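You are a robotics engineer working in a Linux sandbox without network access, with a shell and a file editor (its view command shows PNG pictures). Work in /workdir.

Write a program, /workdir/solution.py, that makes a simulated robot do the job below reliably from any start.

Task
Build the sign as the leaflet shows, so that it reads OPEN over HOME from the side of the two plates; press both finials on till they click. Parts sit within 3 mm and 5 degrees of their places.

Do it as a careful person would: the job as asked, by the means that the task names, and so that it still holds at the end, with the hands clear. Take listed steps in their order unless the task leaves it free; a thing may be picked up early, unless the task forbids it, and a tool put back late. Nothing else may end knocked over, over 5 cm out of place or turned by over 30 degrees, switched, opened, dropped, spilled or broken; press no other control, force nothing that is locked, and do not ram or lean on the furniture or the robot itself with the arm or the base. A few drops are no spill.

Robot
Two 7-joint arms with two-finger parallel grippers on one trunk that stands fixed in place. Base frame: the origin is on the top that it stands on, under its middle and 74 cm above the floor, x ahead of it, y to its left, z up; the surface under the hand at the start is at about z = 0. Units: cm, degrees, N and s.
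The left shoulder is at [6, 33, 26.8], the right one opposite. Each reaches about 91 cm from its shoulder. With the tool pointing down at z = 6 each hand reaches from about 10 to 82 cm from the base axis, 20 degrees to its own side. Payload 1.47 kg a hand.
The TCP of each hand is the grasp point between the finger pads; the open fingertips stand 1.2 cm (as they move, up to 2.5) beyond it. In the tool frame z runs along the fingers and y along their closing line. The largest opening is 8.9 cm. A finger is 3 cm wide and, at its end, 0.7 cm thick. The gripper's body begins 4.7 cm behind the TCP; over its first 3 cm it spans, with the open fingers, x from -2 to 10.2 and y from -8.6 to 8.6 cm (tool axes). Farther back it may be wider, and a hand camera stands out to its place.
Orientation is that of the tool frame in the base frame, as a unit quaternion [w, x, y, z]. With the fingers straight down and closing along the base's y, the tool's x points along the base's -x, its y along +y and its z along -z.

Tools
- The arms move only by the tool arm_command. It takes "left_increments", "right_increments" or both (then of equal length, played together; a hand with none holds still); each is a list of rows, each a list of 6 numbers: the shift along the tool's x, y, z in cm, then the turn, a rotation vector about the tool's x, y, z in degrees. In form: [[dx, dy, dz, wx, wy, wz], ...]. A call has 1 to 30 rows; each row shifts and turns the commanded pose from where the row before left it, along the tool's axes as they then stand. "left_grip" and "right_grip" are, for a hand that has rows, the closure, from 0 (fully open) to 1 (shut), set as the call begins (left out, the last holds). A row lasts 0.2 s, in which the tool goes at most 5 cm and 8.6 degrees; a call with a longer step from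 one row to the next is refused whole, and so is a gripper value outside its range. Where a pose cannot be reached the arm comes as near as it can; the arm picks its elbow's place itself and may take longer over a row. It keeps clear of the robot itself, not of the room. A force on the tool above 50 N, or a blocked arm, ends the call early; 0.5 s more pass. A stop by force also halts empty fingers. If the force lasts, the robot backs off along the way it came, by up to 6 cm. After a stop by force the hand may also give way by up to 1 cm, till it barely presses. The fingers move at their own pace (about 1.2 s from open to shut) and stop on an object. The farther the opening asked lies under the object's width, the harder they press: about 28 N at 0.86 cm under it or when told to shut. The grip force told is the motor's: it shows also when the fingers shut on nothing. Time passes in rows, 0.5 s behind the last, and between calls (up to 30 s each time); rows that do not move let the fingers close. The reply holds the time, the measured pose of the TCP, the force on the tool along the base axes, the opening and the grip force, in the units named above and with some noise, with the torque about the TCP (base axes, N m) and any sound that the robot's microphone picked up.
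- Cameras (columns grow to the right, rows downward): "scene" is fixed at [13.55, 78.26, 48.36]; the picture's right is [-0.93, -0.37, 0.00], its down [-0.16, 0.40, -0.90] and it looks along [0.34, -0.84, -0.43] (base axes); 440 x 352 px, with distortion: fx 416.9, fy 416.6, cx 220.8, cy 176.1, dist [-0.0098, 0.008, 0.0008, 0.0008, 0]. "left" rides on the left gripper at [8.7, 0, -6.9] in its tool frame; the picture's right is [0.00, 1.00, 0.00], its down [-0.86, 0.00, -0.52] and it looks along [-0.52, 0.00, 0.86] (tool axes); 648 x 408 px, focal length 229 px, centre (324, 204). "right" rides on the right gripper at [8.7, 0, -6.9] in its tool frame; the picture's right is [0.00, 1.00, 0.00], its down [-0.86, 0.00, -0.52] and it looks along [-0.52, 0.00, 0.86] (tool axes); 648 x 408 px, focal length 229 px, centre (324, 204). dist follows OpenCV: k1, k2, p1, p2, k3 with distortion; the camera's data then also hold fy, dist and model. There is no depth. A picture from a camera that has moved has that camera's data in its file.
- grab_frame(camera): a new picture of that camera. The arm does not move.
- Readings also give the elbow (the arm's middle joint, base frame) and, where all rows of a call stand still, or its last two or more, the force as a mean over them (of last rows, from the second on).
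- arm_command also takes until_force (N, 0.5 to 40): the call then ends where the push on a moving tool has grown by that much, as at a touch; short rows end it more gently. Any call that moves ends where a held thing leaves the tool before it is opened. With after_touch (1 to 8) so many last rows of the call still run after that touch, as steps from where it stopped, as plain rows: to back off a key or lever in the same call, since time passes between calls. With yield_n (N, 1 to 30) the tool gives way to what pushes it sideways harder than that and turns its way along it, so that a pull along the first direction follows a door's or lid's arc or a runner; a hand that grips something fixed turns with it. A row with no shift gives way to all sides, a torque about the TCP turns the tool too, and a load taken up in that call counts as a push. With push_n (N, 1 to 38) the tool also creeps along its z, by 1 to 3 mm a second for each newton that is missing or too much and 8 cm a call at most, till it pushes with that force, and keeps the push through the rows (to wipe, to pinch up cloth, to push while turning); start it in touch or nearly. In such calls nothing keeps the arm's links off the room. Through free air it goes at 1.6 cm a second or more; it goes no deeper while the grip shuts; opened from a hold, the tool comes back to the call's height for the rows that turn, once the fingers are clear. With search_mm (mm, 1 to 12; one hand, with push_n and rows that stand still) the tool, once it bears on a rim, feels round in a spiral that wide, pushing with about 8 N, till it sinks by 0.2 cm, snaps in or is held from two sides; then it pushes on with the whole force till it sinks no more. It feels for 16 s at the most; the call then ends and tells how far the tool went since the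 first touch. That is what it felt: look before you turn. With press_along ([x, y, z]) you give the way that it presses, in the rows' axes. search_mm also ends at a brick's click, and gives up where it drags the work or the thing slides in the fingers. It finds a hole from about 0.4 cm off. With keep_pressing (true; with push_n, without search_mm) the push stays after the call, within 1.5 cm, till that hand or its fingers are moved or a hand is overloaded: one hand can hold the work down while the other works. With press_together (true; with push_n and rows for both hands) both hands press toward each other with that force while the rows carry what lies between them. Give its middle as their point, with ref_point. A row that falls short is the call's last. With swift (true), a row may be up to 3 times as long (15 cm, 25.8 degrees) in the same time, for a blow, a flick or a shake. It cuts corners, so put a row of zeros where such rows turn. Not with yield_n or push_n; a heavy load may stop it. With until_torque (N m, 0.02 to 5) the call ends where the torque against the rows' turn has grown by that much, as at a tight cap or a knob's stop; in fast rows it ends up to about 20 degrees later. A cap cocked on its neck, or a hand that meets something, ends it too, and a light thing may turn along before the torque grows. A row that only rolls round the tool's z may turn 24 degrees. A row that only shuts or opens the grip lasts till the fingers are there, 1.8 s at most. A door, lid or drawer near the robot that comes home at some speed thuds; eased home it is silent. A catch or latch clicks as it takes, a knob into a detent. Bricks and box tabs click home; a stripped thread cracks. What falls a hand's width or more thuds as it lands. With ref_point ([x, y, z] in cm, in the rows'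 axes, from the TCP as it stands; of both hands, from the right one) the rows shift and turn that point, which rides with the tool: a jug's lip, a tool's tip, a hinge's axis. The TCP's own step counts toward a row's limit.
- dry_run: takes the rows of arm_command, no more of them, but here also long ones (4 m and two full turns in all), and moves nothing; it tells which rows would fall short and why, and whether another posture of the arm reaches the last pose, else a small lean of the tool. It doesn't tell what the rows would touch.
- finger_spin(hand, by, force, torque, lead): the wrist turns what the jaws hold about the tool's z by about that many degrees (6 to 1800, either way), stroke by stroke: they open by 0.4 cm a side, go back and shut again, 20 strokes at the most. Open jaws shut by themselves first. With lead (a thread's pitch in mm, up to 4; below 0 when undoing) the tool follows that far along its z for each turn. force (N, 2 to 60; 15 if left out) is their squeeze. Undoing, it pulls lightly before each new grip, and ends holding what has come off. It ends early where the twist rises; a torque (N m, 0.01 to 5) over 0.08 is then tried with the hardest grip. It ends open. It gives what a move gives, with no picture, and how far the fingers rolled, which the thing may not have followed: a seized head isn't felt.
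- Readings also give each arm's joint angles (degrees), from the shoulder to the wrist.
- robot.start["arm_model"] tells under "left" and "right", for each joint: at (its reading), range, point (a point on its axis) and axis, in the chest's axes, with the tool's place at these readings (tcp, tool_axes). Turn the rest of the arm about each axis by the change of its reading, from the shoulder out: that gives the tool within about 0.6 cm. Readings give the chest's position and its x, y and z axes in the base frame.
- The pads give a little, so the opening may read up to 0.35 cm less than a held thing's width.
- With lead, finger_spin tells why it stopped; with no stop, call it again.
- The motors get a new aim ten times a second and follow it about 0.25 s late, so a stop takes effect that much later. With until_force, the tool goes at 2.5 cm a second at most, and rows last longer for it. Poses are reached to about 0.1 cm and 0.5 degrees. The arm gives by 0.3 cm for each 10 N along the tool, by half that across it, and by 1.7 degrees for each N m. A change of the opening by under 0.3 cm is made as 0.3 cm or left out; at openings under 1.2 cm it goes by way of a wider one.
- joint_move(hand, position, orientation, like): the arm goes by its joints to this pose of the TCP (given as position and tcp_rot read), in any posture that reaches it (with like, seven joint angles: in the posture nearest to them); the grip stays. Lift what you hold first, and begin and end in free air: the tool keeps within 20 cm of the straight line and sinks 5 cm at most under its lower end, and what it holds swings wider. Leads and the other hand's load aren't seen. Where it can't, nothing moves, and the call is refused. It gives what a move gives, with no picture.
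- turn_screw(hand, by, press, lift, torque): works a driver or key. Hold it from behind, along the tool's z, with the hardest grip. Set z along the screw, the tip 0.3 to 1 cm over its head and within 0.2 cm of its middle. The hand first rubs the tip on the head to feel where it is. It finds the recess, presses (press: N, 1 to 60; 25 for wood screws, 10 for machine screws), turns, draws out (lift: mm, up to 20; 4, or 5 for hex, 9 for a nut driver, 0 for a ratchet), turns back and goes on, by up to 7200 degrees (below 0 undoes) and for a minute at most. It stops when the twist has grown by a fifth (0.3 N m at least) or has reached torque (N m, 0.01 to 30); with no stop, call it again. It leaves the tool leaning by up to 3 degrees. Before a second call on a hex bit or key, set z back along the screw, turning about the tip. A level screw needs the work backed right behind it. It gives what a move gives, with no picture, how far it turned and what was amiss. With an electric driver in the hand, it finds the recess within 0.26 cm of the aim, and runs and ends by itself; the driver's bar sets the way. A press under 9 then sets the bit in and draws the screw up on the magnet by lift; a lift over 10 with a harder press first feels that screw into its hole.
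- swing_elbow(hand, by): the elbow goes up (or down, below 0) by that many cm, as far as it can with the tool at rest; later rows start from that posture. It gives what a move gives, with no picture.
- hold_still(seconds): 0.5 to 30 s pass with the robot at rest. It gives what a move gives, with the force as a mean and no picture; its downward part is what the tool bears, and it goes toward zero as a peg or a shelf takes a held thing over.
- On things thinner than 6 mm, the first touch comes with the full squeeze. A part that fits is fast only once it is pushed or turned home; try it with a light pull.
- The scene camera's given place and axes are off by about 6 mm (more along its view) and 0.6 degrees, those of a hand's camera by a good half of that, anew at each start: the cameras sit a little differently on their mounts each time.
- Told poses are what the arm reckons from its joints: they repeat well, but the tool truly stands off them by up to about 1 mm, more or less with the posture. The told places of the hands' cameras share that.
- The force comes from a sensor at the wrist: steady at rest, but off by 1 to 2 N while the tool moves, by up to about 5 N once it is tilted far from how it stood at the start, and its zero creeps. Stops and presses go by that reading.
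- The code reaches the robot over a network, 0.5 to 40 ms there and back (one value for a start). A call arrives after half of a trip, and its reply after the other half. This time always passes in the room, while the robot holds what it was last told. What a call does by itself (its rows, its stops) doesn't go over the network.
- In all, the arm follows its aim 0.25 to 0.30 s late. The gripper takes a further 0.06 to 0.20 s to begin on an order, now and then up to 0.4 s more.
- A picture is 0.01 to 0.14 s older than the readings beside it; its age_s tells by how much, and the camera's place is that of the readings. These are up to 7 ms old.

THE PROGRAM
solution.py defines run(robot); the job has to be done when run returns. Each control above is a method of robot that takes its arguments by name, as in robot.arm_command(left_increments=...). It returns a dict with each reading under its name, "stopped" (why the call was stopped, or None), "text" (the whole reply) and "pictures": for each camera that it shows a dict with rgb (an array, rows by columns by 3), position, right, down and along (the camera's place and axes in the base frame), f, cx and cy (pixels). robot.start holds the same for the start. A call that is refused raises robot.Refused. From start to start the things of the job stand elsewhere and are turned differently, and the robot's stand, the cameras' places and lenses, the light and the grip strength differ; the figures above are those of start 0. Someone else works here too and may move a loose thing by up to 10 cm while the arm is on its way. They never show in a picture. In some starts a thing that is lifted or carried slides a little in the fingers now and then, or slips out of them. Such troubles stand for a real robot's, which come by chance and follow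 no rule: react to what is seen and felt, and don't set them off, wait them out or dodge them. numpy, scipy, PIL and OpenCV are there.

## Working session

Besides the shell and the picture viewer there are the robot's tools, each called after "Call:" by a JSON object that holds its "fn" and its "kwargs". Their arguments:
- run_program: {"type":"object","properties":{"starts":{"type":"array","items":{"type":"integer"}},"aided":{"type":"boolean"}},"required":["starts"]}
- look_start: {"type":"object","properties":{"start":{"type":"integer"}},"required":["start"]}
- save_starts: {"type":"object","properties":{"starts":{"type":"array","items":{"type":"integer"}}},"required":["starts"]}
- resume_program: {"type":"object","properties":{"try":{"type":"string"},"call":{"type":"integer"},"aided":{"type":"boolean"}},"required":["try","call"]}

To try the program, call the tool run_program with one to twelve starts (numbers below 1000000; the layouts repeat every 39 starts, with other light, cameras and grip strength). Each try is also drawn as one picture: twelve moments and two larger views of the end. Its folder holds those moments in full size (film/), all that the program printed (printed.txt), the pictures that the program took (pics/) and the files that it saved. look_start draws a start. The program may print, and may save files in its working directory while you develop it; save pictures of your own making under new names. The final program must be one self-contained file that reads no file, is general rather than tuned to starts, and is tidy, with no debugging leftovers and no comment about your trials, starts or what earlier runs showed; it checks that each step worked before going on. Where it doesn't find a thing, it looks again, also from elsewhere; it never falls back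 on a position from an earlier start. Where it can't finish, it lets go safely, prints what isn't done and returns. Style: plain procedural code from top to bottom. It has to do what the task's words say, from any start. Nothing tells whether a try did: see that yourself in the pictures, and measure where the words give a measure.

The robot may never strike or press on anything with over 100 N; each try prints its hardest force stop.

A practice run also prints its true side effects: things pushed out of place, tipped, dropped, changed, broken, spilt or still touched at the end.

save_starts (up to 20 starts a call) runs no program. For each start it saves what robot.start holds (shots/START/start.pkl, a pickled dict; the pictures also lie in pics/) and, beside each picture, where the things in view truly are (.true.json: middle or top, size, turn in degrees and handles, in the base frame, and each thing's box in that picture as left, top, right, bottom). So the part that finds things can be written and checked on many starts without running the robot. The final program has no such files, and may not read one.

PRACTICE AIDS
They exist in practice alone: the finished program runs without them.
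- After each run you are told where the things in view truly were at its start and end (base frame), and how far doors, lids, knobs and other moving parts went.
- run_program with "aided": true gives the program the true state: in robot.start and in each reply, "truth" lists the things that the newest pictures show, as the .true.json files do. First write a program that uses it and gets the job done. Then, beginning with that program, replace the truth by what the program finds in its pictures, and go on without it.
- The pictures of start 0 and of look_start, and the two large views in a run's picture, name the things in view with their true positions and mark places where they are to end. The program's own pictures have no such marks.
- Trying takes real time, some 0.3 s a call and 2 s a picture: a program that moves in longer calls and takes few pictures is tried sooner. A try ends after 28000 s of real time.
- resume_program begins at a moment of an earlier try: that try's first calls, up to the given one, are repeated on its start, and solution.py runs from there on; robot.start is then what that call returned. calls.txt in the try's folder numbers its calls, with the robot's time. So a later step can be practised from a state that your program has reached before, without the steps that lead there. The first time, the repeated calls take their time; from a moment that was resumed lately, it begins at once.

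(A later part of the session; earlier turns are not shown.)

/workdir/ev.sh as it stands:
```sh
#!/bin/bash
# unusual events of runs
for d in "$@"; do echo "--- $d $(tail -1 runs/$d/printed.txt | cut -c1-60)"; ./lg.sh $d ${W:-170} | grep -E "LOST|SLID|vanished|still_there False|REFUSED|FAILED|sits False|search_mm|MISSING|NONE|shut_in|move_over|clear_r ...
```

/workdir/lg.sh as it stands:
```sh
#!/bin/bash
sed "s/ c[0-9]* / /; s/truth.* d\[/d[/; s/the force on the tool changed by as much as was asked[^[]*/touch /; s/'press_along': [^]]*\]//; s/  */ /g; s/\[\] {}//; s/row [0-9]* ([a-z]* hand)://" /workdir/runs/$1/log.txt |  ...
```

```bash
cd /workdir; cat src/a_head.py src/b_models.py src/i_job.py
```

```text
"""Builds the OPEN HOME sign in the order of its leaflet.

The hand cameras find the parts by matching solid models to the edges in the
pictures. Each part is then gripped, looked at in the hand, felt into its place
and checked there. Lengths are in cm, angles in degrees, poses are 4 x 4 matrices.
"""
from functools import lru_cache

import cv2
import numpy as np
from scipy.optimize import linear_sum_assignment
from scipy.sparse.csgraph import shortest_path
from scipy.spatial.transform import Rotation

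HANDS = ("left", "right")
state = {}


# ---------------------------------------------------------------- poses

def shift(x=0.0, y=0.0, z=0.0):
    T = np.eye(4)
    T[:3, 3] = x, y, z
    return T


def turn(x=0.0, y=0.0, z=0.0):
    T = np.eye(4)
    T[:3, :3] = Rotation.from_rotvec([x, y, z], degrees=True).as_matrix()
    return T


def inv(T):
    back = np.eye(4)
    back[:3, :3], back[:3, 3] = T[:3, :3].T, -T[:3, 3] @ T[:3, :3]
    return back


def apply(T, points):
    return np.asarray(points, float) @ T[:3, :3].T + T[:3, 3]


def rotvec(T):
    return Rotation.from_matrix(T[:3, :3]).as_rotvec(degrees=True)


def length(v):
    return np.sqrt(np.einsum("...i,...i", v, v))


def unit(v):
    return v / (length(v)[..., None] + 1e-12)


def heading(v):
    return np.degrees(np.arctan2(v[1], v[0]))


def moved(T, by):
    """The pose T shifted by a vector in base axes."""
    return shift(*by) @ T


def twist(step):
    return shift(*step[:3]) @ turn(*step[3:])


def halfway(a, b):
    step = inv(a) @ b
    return a @ twist(np.r_[step[:3, 3], rotvec(step)] / 2)


DOWN = turn(y=180)
UP = np.array([0.0, 0.0, 1.0])


# ---------------------------------------------------------------- the kit
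# A part's frame lies in the middle of its underside: x to the reader's right,
# y away from the reader, z up.

SIZE = {"plinth": (35.0, 11.2, 3.0), "rail": (33.6, 3.4, 2.2), "post": (1.8, 1.8, 13.0),
        "finial": (2.7, 2.7, 3.4), "day": (12.0, 1.6, 3.6), "time": (7.0, 1.6, 3.6),
        "leaflet": (42.0, 19.3, 26.5), **dict.fromkeys("HOMEPN", (4.4, 1.8, 6.9))}
COLOUR = {"plinth": "wood", "rail": "wood", "post": "blue", "finial": "blue",
          "day": "red", "time": "green", **dict.fromkeys("HOMEPN", "white")}
SYMMETRY = {"post": 4, "finial": 12, **dict.fromkeys(("H", "O", "M", "rail", "day", "time"), 2)}
LETTER_X = (-9.3, -3.1, 3.1, 9.3)
POST_X = (-15.0, 15.0)
ROW_Y, PLATE_Y = 1.6, -3.6
PLATE_X = {"day": -4.5, "time": 7.0}
PLAY = 0.1
FOOT, GLYPH_THICKNESS = 1.6, 1.4
SHOULDER, PIN_RADIUS = 9.4, 0.45
BALL_RADIUS, COLLAR_RADIUS, COLLAR_HEIGHT, BORE_RADIUS = 1.33, 1.12, 0.86, 0.58
BALL = np.array([0.0, 0.0, 2.05])
LEAFLET_FACE, LEAFLET_LEAN = 31.0, 29.7


def arc(x, y, a, b, start=0, end=345):
    t = np.radians(np.arange(start, end + 1, 15))
    return list(zip(x + a * np.cos(t), y + b * np.sin(t)))


def oblong(x, y, width, depth):
    a, b = width / 2, depth / 2
    return [(x - a, y - b), (x + a, y - b), (x + a, y + b), (x - a, y + b)]


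# Outlines run anticlockwise, holes clockwise.
GLYPHS = {
    "H": [[(-2.08, 1.6), (-1.05, 1.6), (-1.05, 4.05), (1.05, 4.05), (1.05, 1.6), (2.08, 1.6), (2.08, 6.9),
           (1.05, 6.9), (1.05, 5), (-1.05, 5), (-1.05, 6.9), (-2.08, 6.9)]],
    "O": [arc(0, 4.22, 2.16, 2.68), arc(0, 4.22, 1.1, 1.65)[::-1]],
    "M": [[(-2.08, 1.6), (-1.07, 1.6), (-1.07, 4.4), (-0.53, 3.1), (0.53, 3.1), (1.07, 4.4), (1.07, 1.6),
           (2.08, 1.6), (2.08, 6.9), (0.85, 6.9), (0, 4.55), (-0.85, 6.9), (-2.08, 6.9)]],
    "E": [[(-2.08, 1.6), (2.08, 1.6), (2.08, 2.8), (-1.04, 2.8), (-1.04, 3.85), (1.5, 3.85), (1.5, 4.9),
           (-1.04, 4.9), (-1.04, 5.92), (2.08, 5.92), (2.08, 6.9), (-2.08, 6.9)]],
    "P": [[(-2.05, 1.6), (-1, 1.6), (-1, 3.66), *arc(0.45, 5.28, 1.62, 1.62, -90, 90), (-2.05, 6.9)],
          [(-1, 4.68), *arc(0.45, 5.28, 0.6, 0.6, -90, 90), (-1, 5.88)][::-1]],
    "N": [[(-2.08, 1.6), (-1.05, 1.6), (-1.05, 5.1), (0.83, 1.6), (2.08, 1.6), (2.08, 6.9), (1.05, 6.9),
           (1.05, 3.45), (-0.82, 6.9), (-2.08, 6.9)]],
}


def edge(a, b, normal_a, normal_b, step):
    """Samples of an edge, as rows of point, direction and the normals of its two faces."""
    a, b = np.array(a, float), np.array(b, float)
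    n = max(1, int(round(length(b - a) / step)))
    points = a + np.outer((np.arange(n) + 0.5) / n, b - a)
    return np.stack(np.broadcast_arrays(points, unit(b - a), normal_a, normal_b), 1)


def prism(loop, low, high, step):
    """Edges of an outline in x and y that is drawn out along z."""
    corners = np.c_[np.array(loop, float), np.zeros(len(loop))]
    ahead = np.roll(corners, -1, 0)
    normals = np.cross(unit(ahead - corners), UP)
    rows = []
    for a, b, normal, before in zip(corners, ahead, normals, np.roll(normals, 1, 0)):
        rows.append(edge(a + low * UP, b + low * UP, normal, -UP, step))
        rows.append(edge(a + high * UP, b + high * UP, normal, UP, step))
        if np.cross(before, normal)[2] > 0.01:
            rows.append(edge(a + low * UP, a + high * UP, normal, before, step))
    return np.concatenate(rows)


def rim(loop, z, step, facing=UP):
    """Edges round an opening in a level face."""
    return np.concatenate([edge((*a, z), (*b, z), facing, facing, step)
                           for a, b in zip(loop, loop[1:] + loop[:1])])


@lru_cache(None)
def edges_of(kind):
    width, depth, height = SIZE[kind]
    if kind in GLYPHS:
        glyph = np.concatenate([prism(loop, -GLYPH_THICKNESS / 2, GLYPH_THICKNESS / 2, 0.45)
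                                for loop in GLYPHS[kind]]) @ turn(x=90)[:3, :3].T
        return np.concatenate([glyph[glyph[:, 0, 2] > FOOT + 0.05],
                               prism(oblong(0, 0, width, depth), 0, FOOT, 0.45)])
    if kind == "plinth":
        slots = [oblong(x, ROW_Y, 4.4 + PLAY, 1.8 + PLAY) for x in LETTER_X]
        slots += [oblong(x, ROW_Y, 1.8 + PLAY, 1.8 + PLAY) for x in POST_X]
        slots += [oblong(x, PLATE_Y, SIZE[k][0] + PLAY, 1.6 + PLAY) for k, x in PLATE_X.items()]
        return np.concatenate([rim(oblong(0, 0, width, depth), height, 1.0)]
                              + [rim(slot, height, 0.4) for slot in slots])
    if kind == "rail":
        slots = [oblong(x, 0, 4.4 + PLAY, 1.8 + PLAY) for x in LETTER_X]
        slots += [arc(x, 0, 0.58, 0.58) for x in POST_X]
        return np.concatenate([prism(oblong(0, 0, width, depth), 0, height, 0.8)]
                              + [rim(slot, height, 0.4) for slot in slots])
    if kind == "leaflet":
        return rim(oblong(0, LEAFLET_FACE / 2 + 0.2, width, LEAFLET_FACE - 0.2), 0.3, 0.7) @ turn(x=90 - LEAFLET_LEAN)[:3, :3].T
    if kind == "post":
        return prism(oblong(0, 0, width, depth), 0, SHOULDER, 0.35)
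    if kind == "finial":
        return np.concatenate([prism(arc(0, 0, COLLAR_RADIUS, COLLAR_RADIUS), 0, COLLAR_HEIGHT, 0.3),
                               rim(arc(0, 0, BORE_RADIUS, BORE_RADIUS)[::2], 0, 1.0, -UP)])
    return prism(oblong(0, 0, width, depth), 0, height, 0.4)


@lru_cache(None)
def glyph_mask(kind):
    """The letter's face in 0.5 mm cells, a little shrunk."""
    mask = np.zeros((160, 120), np.uint8)
    cv2.fillPoly(mask, [np.int32(np.round(np.array(loop) * 20 + (60, 10))) for loop in GLYPHS[kind]], 1)
    return cv2.erode(mask, np.ones((3, 3), np.uint8)) > 0


def inside(kind, p):
    """Which points lie within the part, for parts that can hide their own edges."""
    x, y, z = p[..., 0], p[..., 1], p[..., 2]
    if kind in GLYPHS:
        face = glyph_mask(kind)[np.clip(z * 20 + 10.5, 0, 159).astype(int),
                                np.clip(x * 20 + 60.5, 0, 119).astype(int)]
        return ((face & (abs(y) < GLYPH_THICKNESS / 2 - 0.03))
                | ((abs(x) < 2.17) & (abs(y) < 0.87) & (z > 0.03) & (z < FOOT - 0.03)))
    if kind == "finial":
        return ((length(p - BALL) < BALL_RADIUS - 0.03)
                | ((np.hypot(x, y) < COLLAR_RADIUS - 0.04) & (z > 0.03) & (z < COLLAR_HEIGHT - 0.03)))
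    return (abs(x) < 0.87) & (abs(y) < 0.87) & (z > 0.03) & (z < SHOULDER - 0.03)


def ball_outline(centre, radius, eye, count):
    sight = unit(eye - centre)
    side = unit(np.cross(sight, (0.13, 0.29, 0.95)))
    t = np.linspace(0, 2 * np.pi, count, endpoint=False)[:, None]
    out = np.cos(t) * side + np.sin(t) * np.cross(sight, side)
    lean = radius / length(eye - centre)
    return centre + radius * (out * np.sqrt(max(0, 1 - lean ** 2)) + lean * sight), np.cross(sight, out)


def shaft_outline(radius, low, high, eye, count):
    side = unit(np.cross(eye, UP)) * radius
    axis = np.outer(np.linspace(low, high, count), UP)
    return np.concatenate([axis + side, axis - side]), np.tile(UP, (2 * count, 1))


def outline(kind, eye):
    """Points and directions of the edges that are seen from eye, in the part's frame."""
    rows = edges_of(kind)
    facing = np.einsum("nij,nj->ni", rows[:, 2:], unit(eye - rows[:, 0]))
    rounded = abs((rows[:, 2] * rows[:, 3]).sum(1) - 0.95) < 0.045
    rows = rows[np.where(rounded, facing.prod(1) < 0, facing.max(1) > 0.1)]
    pieces = [(rows[:, 0], rows[:, 1])]
    if kind == "finial":
        pieces += [ball_outline(BALL, BALL_RADIUS, eye, 36)]
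    if kind == "post":
        tip = SIZE["post"][2] - PIN_RADIUS
        points, directions = ball_outline(tip * UP, PIN_RADIUS, eye, 12)
        pieces += [shaft_outline(PIN_RADIUS, SHOULDER + 0.2, tip, eye, 10),
                   (points[points[:, 2] > tip], directions[points[:, 2] > tip])]
    points, directions = (np.concatenate(column) for column in zip(*pieces))
    if kind in GLYPHS or kind in ("finial", "post"):
        rays = points[:, None] + unit(eye - points)[:, None] * 0.15 * 1.3 ** np.arange(14)[:, None]
        seen = ~inside(kind, rays).any(1)
        points, directions = points[seen], directions[seen]
    return points, directions



# ---------------------------------------------------------------- handling parts

def holding():
    load = state["load"]
    return abs(gap_of(load["hand"]) - load["width"]) < 0.6 and state["reading"][load["hand"] + "_grasp_force"] > 5


def take(part, plan):
    """Grips a part and lifts it; tells whether it is in the hand."""
    hand, spot = plan["hand"], middle_of(part["kind"], part["pose"])[:3, 3]
    if not go_to(hand, plan["posture"], plan["width"] + JAW_PLAY):
        return False
    for share in (0.45, 0, None):
        view, short = look(hand), False
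        gone = [each for each in loose() if (not still_there(each, view) if each is part else vanished(each, view))]
        if share is not None and not gone:
            goal = moved(part["pose"] @ plan["grip"], share * plan["out"])
            glide(hand, goal, 1.2, **({} if share else {"until_force": 6}))
            if not near(tool(hand), goal, 0.7, 3):
                state["missed"].append((hand, plan["posture"]))
                gone, short = [part] * bool(state["reading"]["stopped"]), True
        if gone or short:
            withdraw(hand)
            if gone:
                find_again(gone, spot, AS_LAID)
            return False
    play(hand, [[0.0] * 6], 0)
    offset = (inv(goal) @ tool(hand))[:3, 3] * (1, 0, 1)
    state["load"] = {"part": part, "kind": part["kind"], "hand": hand, "width": plan["width"], "origin": part["pose"],
                     "pose": inv(plan["grip"] @ shift(*offset))}
    part["pose"] = None
    if holding() and glide(hand, moved(tool(hand), plan["out"]), 1.5) and holding():
        see_held(look(hand))
        return True
    give_up_load()
    return False


def bring(goals, rise):
    """Carries the held part to above one of the goal poses; gives the index of that pose, or None."""
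    load = state["load"]
    for _ in range(2):
        (index,), (posture,), (cost,) = put_options(load["hand"], load["part"], inv(load["pose"])[None],
                                                    np.array([load["width"]]), goals, rise)
        if holding() and np.isfinite(cost) and travel(load["hand"], posture) and holding():
            return index
    return None


def open_hand(pose):
    """Releases the held part, which is then at this pose."""
    load, state["load"] = state["load"], None
    set_gap(load["hand"], load["width"] + RELEASE_PLAY)
    load["part"]["pose"] = pose


def put_down(places, drop=0.0):
    """Sets the held part down at one of these places, or lets it drop that far; tells whether it did."""
    load = state["load"]
    hand, index = load["hand"], bring(shift(z=drop) @ places, 4)
    if index is None:
        return False
    see_held(look(hand))
    goal = shift(z=drop) @ places[index] @ inv(load["pose"])
    glide(hand, moved(goal, 1.2 * UP), 1.2)
    glide(hand, moved(goal, -0.4 * UP), 0.2, until_force=3)
    if not holding():
        return False
    open_hand(places[index])
    withdraw(hand)
    return True


def give_up_load():
    """Frees the hand: it sets its part down in the open, or where it was, or just below. A part
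    that has left the hand in another way is looked for."""
    load = state["load"]
    hand = load["hand"]
    if any(holding() and put_down(np.r_[open_places(load["part"]), load["origin"][None]], drop) for drop in (0, 1.5)):
        return
    if holding():
        glide(hand, moved(tool(hand), -tool(hand)[2, 3] * UP), 0.5, until_force=3)
    spot = tool(hand)[:3, 3]
    open_hand(None)
    withdraw(hand)
    find_again([load["part"]], spot, FALLEN)


def move_over(part, places):
    """Takes a part to one of these places on the table; tells whether there was a way to try."""
    plan = plan_carry(part, pick_options(part), places, 4)
    if plan and take(part, plan) and not put_down(places):
        give_up_load()
    return plan is not None


def clear_round(part):
    """Moves the nearest loose neighbour of a part away; tells whether there was a way to try."""
    points = apply(part["pose"], part_points(part["kind"]))
    gaps = [(distances(points, part_obstacles(each["kind"], each["pose"])).min(), each)
            for each in loose() if each is not part]
    return any(move_over(each, open_places(each)) for gap, each in sorted(gaps, key=lambda pair: pair[0]) if gap < 8)


def drag(part):
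    """Presses lightly on a part that can't be gripped where it lies and draws it into the open.
    Tells whether there was a way to try."""
    top = middle_of(part["kind"], part["pose"])[:3, 3]
    top[2] = apply(part["pose"], part_points(part["kind"]))[:, 2].max()
    plan = plan_touch(part, top, free_pulls(part), (0, 20, 40))
    if plan and go_to(hand := plan["hand"], plan["posture"], 0):
        glide(hand, shift(*top + 0.8 * UP) @ plan["way"], 1.0, until_force=3)
        glide(hand, shift(*top[:2], max(top[2] - 2.5, 0.4)) @ plan["way"], 0.15, until_force=3)
        glide(hand, moved(tool(hand), plan["pull"]), 0.5, push_n=5, press_along=(-tool(hand)[2, :3]).tolist())
        withdraw(hand)
        find_again([part], top + plan["pull"], FALLEN)
    return plan is not None


# ---------------------------------------------------------------- seating parts

# A part may stop this far above its seat and drop the rest of the way. A plate goes in leaning, which
# keeps the hand off the rail.
LEEWAY, PLATE_LEAN = 0.7, 20
# Where a part is tried in turn: along the pads and across them.
PROBES = np.array([(0, 0), (1, 0), (-1, 0), (0, 1), (0, -1), (1, 1), (-1, -1), (1, -1), (-1, 1), (2, 0), (-2, 0)]) * (0.16, 0.13)


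def base_in_sight(base, clear=True):
    """Takes a new picture and gives the pose of the base, or None. While the held part stands clear
    of the base's edges, its place in the hand is noted too."""
    load = state["load"]
    view = look(load["hand"])
    if not holding():
        return None
    if clear:
        see_held(view)
    return see_base(base, view, part_obstacles(load["kind"], view["tool"] @ load["pose"]))


def above(hand, goal):
    return tool(hand)[2, 3] - goal[2, 3]


def feel_in(step, entry):
    """Lowers the held part into its seat. Where it meets the rim, it is lifted and tried a little to
    one side. Tells whether it got there, or None if the seat doesn't show."""
    load, depth = state["load"], step["depth"]
    hand = load["hand"]
    for height in (1.3, 0.4, 0.2):
        shown = base_in_sight(step["base"], height > 1)
        if shown is None:
            return None
        goal = shown @ entry @ inv(load["pose"])
        glide(hand, moved(goal, (depth + height) * UP), 0.5, until_force=5)
    across = unit(goal[:3, 1] * (1, 1, 0))
    for i, probe in enumerate(PROBES @ (np.cross(across, UP), across)):
        if i:
            glide(hand, moved(tool(hand), max(0.3, depth + 0.25 - above(hand, goal)) * UP), 0.5)
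            glide(hand, moved(goal, probe + above(hand, goal) * UP), 0.5)
        glide(hand, moved(goal, probe - 0.4 * UP), 0.15, until_force=8)
        if not holding() or above(hand, goal) < LEEWAY:
            return holding()
        if not i and load["kind"] != "finial" and note_touch(above(hand, goal) - depth + 0.04):
            break
    return False


def note_touch(early):
    """A slide along the line of sight hardly shows in a picture, but the held part then meets a rim
    this much early or late. Tells whether its place in the hand was corrected for that."""
    load = state["load"]
    pose = tool(load["hand"])
    sight = unit(apply(load["pose"], (0, 0, FOOT)) - MOUNT[:3, 3])
    slid = 0.27 < abs(early) < 0.9 and sight @ pose[2, :3] < -0.45
    if slid:
        load["pose"] = moved(load["pose"], -early * sight / (sight @ pose[2, :3]))
    return slid


def feel_into_groove(step, entry):
    """Lowers one end of the held plate into its slot, slides it up to the end of the slot and lowers
    the other end. Tells whether it got there, or None if the slot doesn't show."""
    load = state["load"]
    hand, end = load["hand"], shift(SIZE[load["kind"]][0] / 2)
    level = inv(step["entry"]) @ entry
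    rolled = end @ turn(y=np.degrees(0.4 / end[0, 3])) @ inv(end) @ level
    for height in (1.8, 1.0):
        shown = base_in_sight(step["base"], height > 1)
        if shown is None:
            return None
        place, grip = shown @ step["entry"], inv(load["pose"])
        glide(hand, moved(place @ shift(-0.45) @ rolled @ grip, height * UP), 0.5)
    start = moved(place @ shift(-0.45) @ rolled @ grip, 0.1 * UP)
    if not glide(hand, start, 0.2, until_force=4):
        return False
    glide(hand, moved(start, 0.8 * place[:3, 0]), 0.05, until_force=3)
    along = shift((tool(hand) - start)[:3, 3] @ place[:3, 0] - 0.45)
    glide(hand, moved(place @ along @ level @ grip, 0.1 * UP), 0.1, until_force=4)
    wedged = shown @ shift(0, -0.18, -0.12) @ step["entry"] @ along @ turn(x=-4) @ level @ grip
    glide(hand, moved(wedged, -0.1 * UP), 0.05, until_force=6)
    return holding() and above(hand, wedged) < 0.2


def feel_onto_pins(step, entry):
    """Lowers the held rail onto the posts. It hides them, so they are seen from both sides beforehand.
    Sliding would only drag the loose posts along, so it is lifted between tries. Tells whether it
    got there, or None if the posts don't show."""
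    load, plinth, depth = state["load"], step["base"], step["depth"]
    hand, start, sights = load["hand"], tool(load["hand"]), []
    for side in (1, -1):
        aside = moved(start, side * 7 * plinth["pose"][:3, 1])
        if hand_room(aside[None], gap_of(hand), obstacles_for(hand))[0] > 1 and glide(hand, aside, 2.0):
            sights.append(base_in_sight(plinth))
    sights = [pose for pose in sights if pose is not None]
    glide(hand, start, 2.0)
    if not sights:
        return None
    seat = halfway(sights[0], sights[-1]) @ entry
    misses = [shift(x, y) for x, y in [(0, 0)] + arc(0, 0, 0.2, 0.2)[::6]] + [turn(z=0.6), turn(z=-0.6)]
    for miss in misses + [shift(x, y) for x, y in arc(0, 0, 0.35, 0.35)[::3]]:
        if not holding():
            break
        see_held(look(hand))
        goal = seat @ miss @ inv(load["pose"])
        glide(hand, moved(goal, (depth + 0.4) * UP), 0.5)
        moment = np.array(state["reading"][hand + "_moment"])
        if (glide(hand, moved(goal, (depth - 0.6) * UP), 0.2, until_force=3)
                and abs((state["reading"][hand + "_moment"] - moment) @ seat[:3, 1]) < 0.15):
            glide(hand, moved(goal, -0.4 * UP), 0.2, until_force=8)
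            if above(hand, goal) < LEEWAY:
                return holding()
        glide(hand, moved(tool(hand), (depth + 0.9 - above(hand, goal)) * UP), 0.5)
    return False


def tip_upright(hand, plinth):
    """Pushes a plate that leans in its slot upright with the front finger, so that it drops in. The
    hand leans further as it does so, which keeps it off the rail."""
    tips = shift(*apply(tool(hand), (0, 0, fingertip(gap_of(hand)))))
    axes = tips @ turn(z=heading(plinth[:3, 0]))
    front = apply(inv(plinth), tips[:3, 3])[1] - gap_of(hand) / 2 * np.cos(np.radians(PLATE_LEAN + 7))
    glide(hand, axes @ shift(0, PLATE_Y - 0.9 - front, -0.1) @ turn(x=11) @ inv(axes) @ tool(hand), 0.1, until_force=4)


def press(part, force):
    """Presses on the top of a seated part with the shut fingers."""
    top = (0, 0, SIZE[part["kind"]][2])
    plan = plan_touch(part, apply(part["pose"], top), [np.zeros(3)], (0, 15))
    if plan and go_to(hand := plan["hand"], plan["posture"], 0):
        see_base(part["base"], look(hand), [])
        goal = shift(*apply(part["pose"], top)) @ plan["way"]
        glide(hand, moved(goal, 1.7 * UP), 1.0)
        glide(hand, moved(goal, -1.5 * UP), 0.15, until_force=force)
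        glide(hand, moved(goal, 5 * UP), 1.0)


def insert(step):
    """Puts the held part into its seat; gives that seat if the part left the hand there, else None."""
    load, base = state["load"], step["base"]
    hand, kind = load["hand"], load["kind"]
    for _ in range(3):
        index = bring(step_goals(step), step["depth"] + 2.5)
        if index is None:
            return None
        entry, seat = (turned_alike(kind, step[name])[index] for name in ("entry", "seat"))
        entered = (feel_onto_pins if kind == "rail" else feel_into_groove if kind in PLATE_X else feel_in)(step, entry)
        if entered or not holding():
            if entered and kind == "finial":
                glide(hand, moved(tool(hand), -UP), 0.1, until_force=25)
            open_hand(base["pose"] @ seat)
            if entered and kind in PLATE_X:
                tip_upright(hand, base["pose"])
            withdraw(hand)
            return seat
        glide(hand, moved(tool(hand), UP * (10 if entered is None else 2.5)), 1.0)
        if entered is None and not find_sign([look(hand)]):
            return None
    return None


def confirm(part, base, seat, hand):
    """Looks at a part that was just put in, if need be from other sides. Notes it as seated if it
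    is, and else finds out where it is."""
    kind = part["kind"]
    views = [] if kind in GLYPHS else [look(hand)]
    for azimuth in (60, 120, None):
        if views and sits(part, base, seat, views[-1]):
            part.update(base=base, seat=seat, pose=base["pose"] @ seat)
            state["seated"].append(part)
            return True
        if azimuth:
            views += visit([viewpoint(middle_of(kind, part["pose"])[:3, 3], heading(base["pose"][:3, 0]) + azimuth,
                                      12, 15, (0, -25, 25))])
    cover = cover_for(part)
    tilt = 100 / max(SIZE[kind])
    tilts = [np.eye(4), turn(x=20), turn(x=-20)] + [turn(y=k * tilt) for k in (-2, -1, 1, 2)]
    poses = [refine(kind, moved(part["pose"], height * UP) @ each, views, ANYHOW, reaches=(8, 6, 4, 3, 2, 2), cover=cover)
             for height in (0, 0.8, 1.6) for each in tilts]
    part["pose"] = max(poses, key=lambda pose: match(kind, pose, views, cover))
    if match(kind, part["pose"], views, cover)[1] < LEAST_MATCH[COLOUR[kind]] + 0.1:
        find_again([part], part["pose"][:3, 3], FALLEN)
    return False


# ---------------------------------------------------------------- the job

def leaflet_steps():
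    """For each step: the part, the base that takes it and its seat there; the pose in which it is
    let go and how deep it has gone in by then."""
    plinth, rail = state["parts"][:2]
    row = shift(0, ROW_Y, SIZE["plinth"][2] - SLOT_DEPTH)
    top = shift(z=SIZE["rail"][2])
    pin = SIZE["post"][2] - SHOULDER
    steps = [(kind, plinth, row @ shift(x), SLOT_DEPTH) for kind, x in zip("HOME", LETTER_X)]
    steps += [("post", plinth, row @ shift(x), SLOT_DEPTH) for x in POST_X]
    steps += [("rail", plinth, row @ shift(z=SHOULDER), pin)]
    steps += [("finial", rail, top @ shift(x), pin - top[2, 3]) for x in POST_X]
    steps += [(kind, rail, top @ shift(x, 0, -SLOT_DEPTH), SLOT_DEPTH) for kind, x in zip("OPEN", LETTER_X)]
    steps = [{"kind": kind, "base": base, "seat": seat, "entry": seat, "depth": depth} for kind, base, seat, depth in steps]
    return steps + [{"kind": kind, "base": plinth, "seat": shift(x, PLATE_Y, row[2, 3]), "depth": 0.5,
                     "entry": shift(x, PLATE_Y + 0.25, 2.77) @ turn(x=PLATE_LEAN)} for kind, x in PLATE_X.items()]


def step_goals(step):
    return turned_alike(step["kind"], step["base"]["pose"] @ step["entry"])


def attempt(step):
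    """Makes one move towards a step of the leaflet: gives the part if that seated it, False if
    there is more to try, and None if nothing can be done."""
    kind, goals, rise = step["kind"], step_goals(step), step["depth"] + 2.5
    if not any(part["kind"] == kind for part in loose()):
        return False if look_all_over([part for part in lost() if part["kind"] == kind], [], (FALLEN, PROPPED)) else None
    shut_in = shut_in_by(kind, step["base"]["pose"] @ step["seat"])
    parts = [part for part in shut_in if part["kind"] == kind] or [part for part in loose() if part["kind"] == kind]
    plan, part = min(((plan_carry(part, pick_options(part), goals, rise), part) for part in parts),
                     key=lambda pair: cost_of(pair[0]))
    if any(move_over(each, open_places(each)) or clear_round(each) for each in shut_in if each is not part):
        return False
    fallen = COLOUR[kind] != "blue" and part["pose"][2, 2] < 0.97
    hard = cost_of(plan) > (HARD_PLATE_CARRY if kind in PLATE_X else HARD_CARRY) and not part.get("stopped_over")
    if plan is None or fallen or hard:
        part["stopped_over"] = True
        if move_over(part, best_stopovers(part, goals, rise)):
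            return False
    if plan is None:
        return False if clear_round(part) or drag(part) else None
    if not take(part, plan):
        return False
    seat = insert(step)
    if seat is None:
        give_up_load()
        return False
    return confirm(part, step["base"], seat, plan["hand"]) and part


def build(step):
    """Does one step of the leaflet; tells whether it is done."""
    clicks = state["clicks"]
    for _ in range(10):
        part = attempt(step)
        if part is not False:
            break
    if part and step["kind"] == "finial":
        for force in (30, 40):
            if state["clicks"] == clicks:
                press(part, force)
        return state["clicks"] > clicks
    return bool(part)


def run(robot):
    kinds = ["plinth", "rail", "day", "time", "post", "post", "finial", "finial", *"HOMEOPEN"]
    state.update(robot=robot, reading=robot.start, arm_model=robot.start["arm_model"],
                 chest=np.array(robot.start["chest position"]), leaflet=None, sides=(-44, 46),
                 parts=[{"kind": kind, "pose": None, "traces": []} for kind in kinds], seated=[], load=None, missed=[], clicks=0,
                 dice=np.random.default_rng(0), aimed=dict.fromkeys(HANDS, np.eye(4)),
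                 camera_error=dict.fromkeys(HANDS, np.eye(4)), bias=dict.fromkeys(HANDS, np.zeros(3)))
    steps = leaflet_steps()
    if survey():
        while steps and build(steps[0]):
            steps.pop(0)
        for hand in sorted(HANDS, key=parked):
            park(hand)
    print("Not done: " + ", ".join(step["kind"] for step in steps) if steps else "The sign is built.")
```

```bash
cd /workdir; ./ev.sh 032_start60 032_start77 032_start65 032_start72 032_start76; cat runs/032_start73/printed.txt | tail -20
```

```text
--- 032_start60 
26 t42 find_sign True
183 t371 move_over post True
245 t473 arm_command r {'right_grip': 0.5916666666666666} stop: None [40.41, -27.69, 20.14] F [0.6, -0.1, 0.3] gap 3.65 ['heard: thud'] {'heard': 'thud'}
246 t476 holding LOST finial gap 0.0 at [ 40.45 -27.75 20.15]
259 t499 give_up_load None
278 t544 move_over finial True
292 t564 arm_command r {'right_grip': 0.5916666666666666} stop: None [40.9, -25.71, 20.15] F [1.0, -0.1, 0.0] gap 3.65 ['heard: thud'] {'heard': 'thud'}
293 t566 holding LOST finial gap 0.0 at [ 40.97 -25.73 20.16]
313 t604 give_up_load None
323 t624 REFUSED joint_move it found no way there; nothing moved
338 t646 move_over finial False
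358 t697 move_over day True
358 t697 clear_round finial True
358 t697 move_over finial False
358 t697 clear_round finial False
378 t750 move_over finial False
378 t750 clear_round finial False
396 t802 move_over finial False
396 t802 clear_round finial False
429 t880 REFUSED joint_move it found no way there; nothing moved
440 t897 move_over finial True
589 t1126 holding LOST day gap 0.0 at [ 33.07 -37.79 11.84]
600 t1142 locate 4v m1 day MISSING
603 t1173 give_up_load None
603 t1173 move_over day False
603 t1173 clear_round day False
609 t1213 arm_command r {'push_n': 5, } stop:  the arm was blocked (hand on something outside); the comman [33.85, -38.8, 6.74] F [0.4, -0.9, 0.1] gap 0.0 [] {'right hand
619 t1230 locate 4v m1 day MISSING
623 t1260 move_over day False
623 t1260 clear_round day False
640 t1319 locate 4v m1 day MISSING
669 t1414 locate 17v m1 day MISSING
672 t1448 move_over day False
672 t1448 clear_round day False
--- 032_start77 
27 t46 find_sign True
157 t362 REFUSED joint_move it found no way there; nothing moved
263 t565 holding LOST finial gap 0.0 at [ 66.25 -29.48 11.07]
277 t592 give_up_load None
277 t592 move_over finial True
352 t713 see_held 0.63 moved [0.26 0.01 0.55][-0. 0.4 0. ] SLID d[ 0.06 0.27 -0.19] yaw -90.0 tilt 5
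383 t760 see_held 0.61 moved [-0.35 0.01 1.1 ][-0. -0.5 -0. ] SLID d[ 0.1 -0.15 0.56] yaw -90.0 tilt 1
389 t767 feel_in False
422 t815 see_held 0.73 moved [0.21 0.01 0.43][-0. 3.2 0. ] SLID d[0.05 0.08 0.01] yaw -90.0 tilt 4
453 t860 holding LOST day gap 0.0 at [31.08 3.88 11.93]
468 t890 locate 4v m1 day MISSING
502 t987 locate 17v m1 day MISSING
506 t1017 give_up_load None
506 t1017 move_over day False
506 t1017 clear_round day False
522 t1076 locate 4v m1 day MISSING
526 t1107 move_over day False
526 t1107 clear_round day False
541 t1164 locate 4v m1 day MISSING
548 t1204 move_over day False
548 t1204 clear_round day False
563 t1262 locate 4v m1 day MISSING
567 t1294 move_over day False
567 t1294 clear_round day False
582 t1352 locate 4v m1 day MISSING
586 t1383 move_over day False
586 t1383 clear_round day False
601 t1440 locate 4v m1 day MISSING
--- 032_start65 Not done: rail, finial, finial, O, P, E, N, day, time
27 t40 find_sign True
103 t214 holding LOST M gap 0.0 at [52.09 15.67 13.87]
122 t261 give_up_load None
141 t316 move_over M True
183 t396 see_held 0.72 moved [-0.24 0.04 1.69][-0.2 -7. 0.1] SLID d[-0.02 0.14 -0.36] yaw 94.0 tilt 6
261 t552 holding LOST rail gap 0.12 at [26.54 -2.73 10.94]
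277 t582 locate 4v m1 rail MISSING
281 t620 give_up_load None
281 t620 move_over rail False
298 t674 move_over P True
298 t674 clear_round rail True
298 t674 move_over rail False
320 t739 move_over finial True
320 t739 clear_round rail True
320 t739 move_over rail False
320 t739 clear_round rail False
337 t789 locate 4v m1 rail MISSING
340 t824 move_over rail False
340 t824 clear_round rail False
362 t898 locate 4v m1 rail MISSING
366 t936 move_over rail False
386 t996 move_over day True
386 t996 clear_round rail True
386 t996 move_over rail False
386 t996 clear_round rail False
404 t1052 locate 4v m1 rail MISSING
408 t1090 move_over rail False
426 t1144 move_over time True
426 t1144 clear_round rail True
426 t1144 move_over rail False
442 t1195 move_over time True
442 t1195 clear_round rail True
442 t1195 move_over rail False
442 t1195 clear_round rail False
459 t1253 locate 4v m1 rail MISSING
--- 032_start72 Not done: P, E, N, day, time
27 t41 find_sign True
27 t41 locate 14v m0 H[50.9 3.6 -0. ]0.50/69 O[27.9 19.6 -0. ]0.58/135 M[27.5 37.3 0. ]0.53/45 E[29.3 29.8 -0. ]0.68/78 O MISSING P[40.8 30.1 -0. ]0.68/152 E[33.8 35.2 -0
31 t78 locate 15v m0 M[27.5 37.3 -0. ]0.52/1349 O MISSING
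304 t604 move_over finial True
336 t661 press finial None
407 t765 sits False P -0.02 [0.01 0.01 0.04][0. 0.5 0.2] d[-0.35 3.43 0.25] yaw -90.0 tilt 92
409 t767 sits False P -0.02 [-0. 0.02 0.11][-0.3 -0.7 -0.1] d[-0.35 3.38 0.25] yaw -90.0 tilt 92
417 t782 locate 4v m1 P MISSING
427 t856 still_there False P 0.15 [ 21.7 -55.03 0.12] d[-1.55 -3.15 0.9 ] yaw -90.0 tilt 0
440 t877 locate 4v m0 P MISSING
440 t877 locate 4v m1 P MISSING
440 t877 locate 4v m2 P MISSING
467 t943 locate 16v m0 P MISSING
467 t943 locate 16v m1 P MISSING
495 t1040 locate 29v m0 P MISSING
495 t1040 locate 29v m1 P MISSING
500 t1083 move_over P True
530 t1158 locate 13v m1 P MISSING
558 t1254 locate 26v m1 P MISSING
558 t1254 locate 26v m2 P MISSING
--- 032_start76 Not done: H, O, M, E, post, post, rail, finial, finial, O, P
27 t45 find_sign True
33 t83 locate 16v m0 H[59.5 27.6 0. ]0.62/169 M MISSING
77 t175 holding LOST H gap 0.0 at [39.03 7.42 12.78]
95 t247 locate 6v m2 H MISSING
122 t313 locate 18v m1 H MISSING
122 t313 locate 18v m2 H MISSING
148 t377 locate 30v m1 H MISSING
148 t377 locate 30v m2 H MISSING
148 t377 give_up_load None
174 t443 locate 12v m1 H MISSING
178 t480 locate 13v m2 H MISSING
204 t542 locate 25v m1 H MISSING
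204 t542 locate 25v m2 H MISSING

  File "solution.py", line 1598, in survey
    calibrate(views)
    ~~~~~~~~~^^^^^^^
  File "solution.py", line 2178, in g
    r = f(*a, **k)
  File "solution.py", line 648, in calibrate
    leaflet, share = find_leaflet(views, plinth["pose"])
                     ~~~~~~~~~~~~^^^^^^^^^^^^^^^^^^^^^^^
  File "solution.py", line 664, in find_leaflet
    pose = refine("leaflet", max(tried, key=lambda entry: entry[0])[1], views, ON_TABLE, reaches=(8, 6, 4, 3, 2))
  File "solution.py", line 444, in refine
    return fit_together([(kind, pose, cover)], views, spread, frame, reaches) @ pose
           ~~~~~~~~~~~~^^^^^^^^^^^^^^^^^^^^^^^^^^^^^^^^^^^^^^^^^^^^^^^^^^^^^^
  File "solution.py", line 435, in fit_together
    points, distance, rate, weight = (np.concatenate(column) for column in zip(*found))
    ^^^^^^^^^^^^^^^^^^^^^^^^^^^^^^
ValueError: not enough values to unpack (expected 4, got 0)
```

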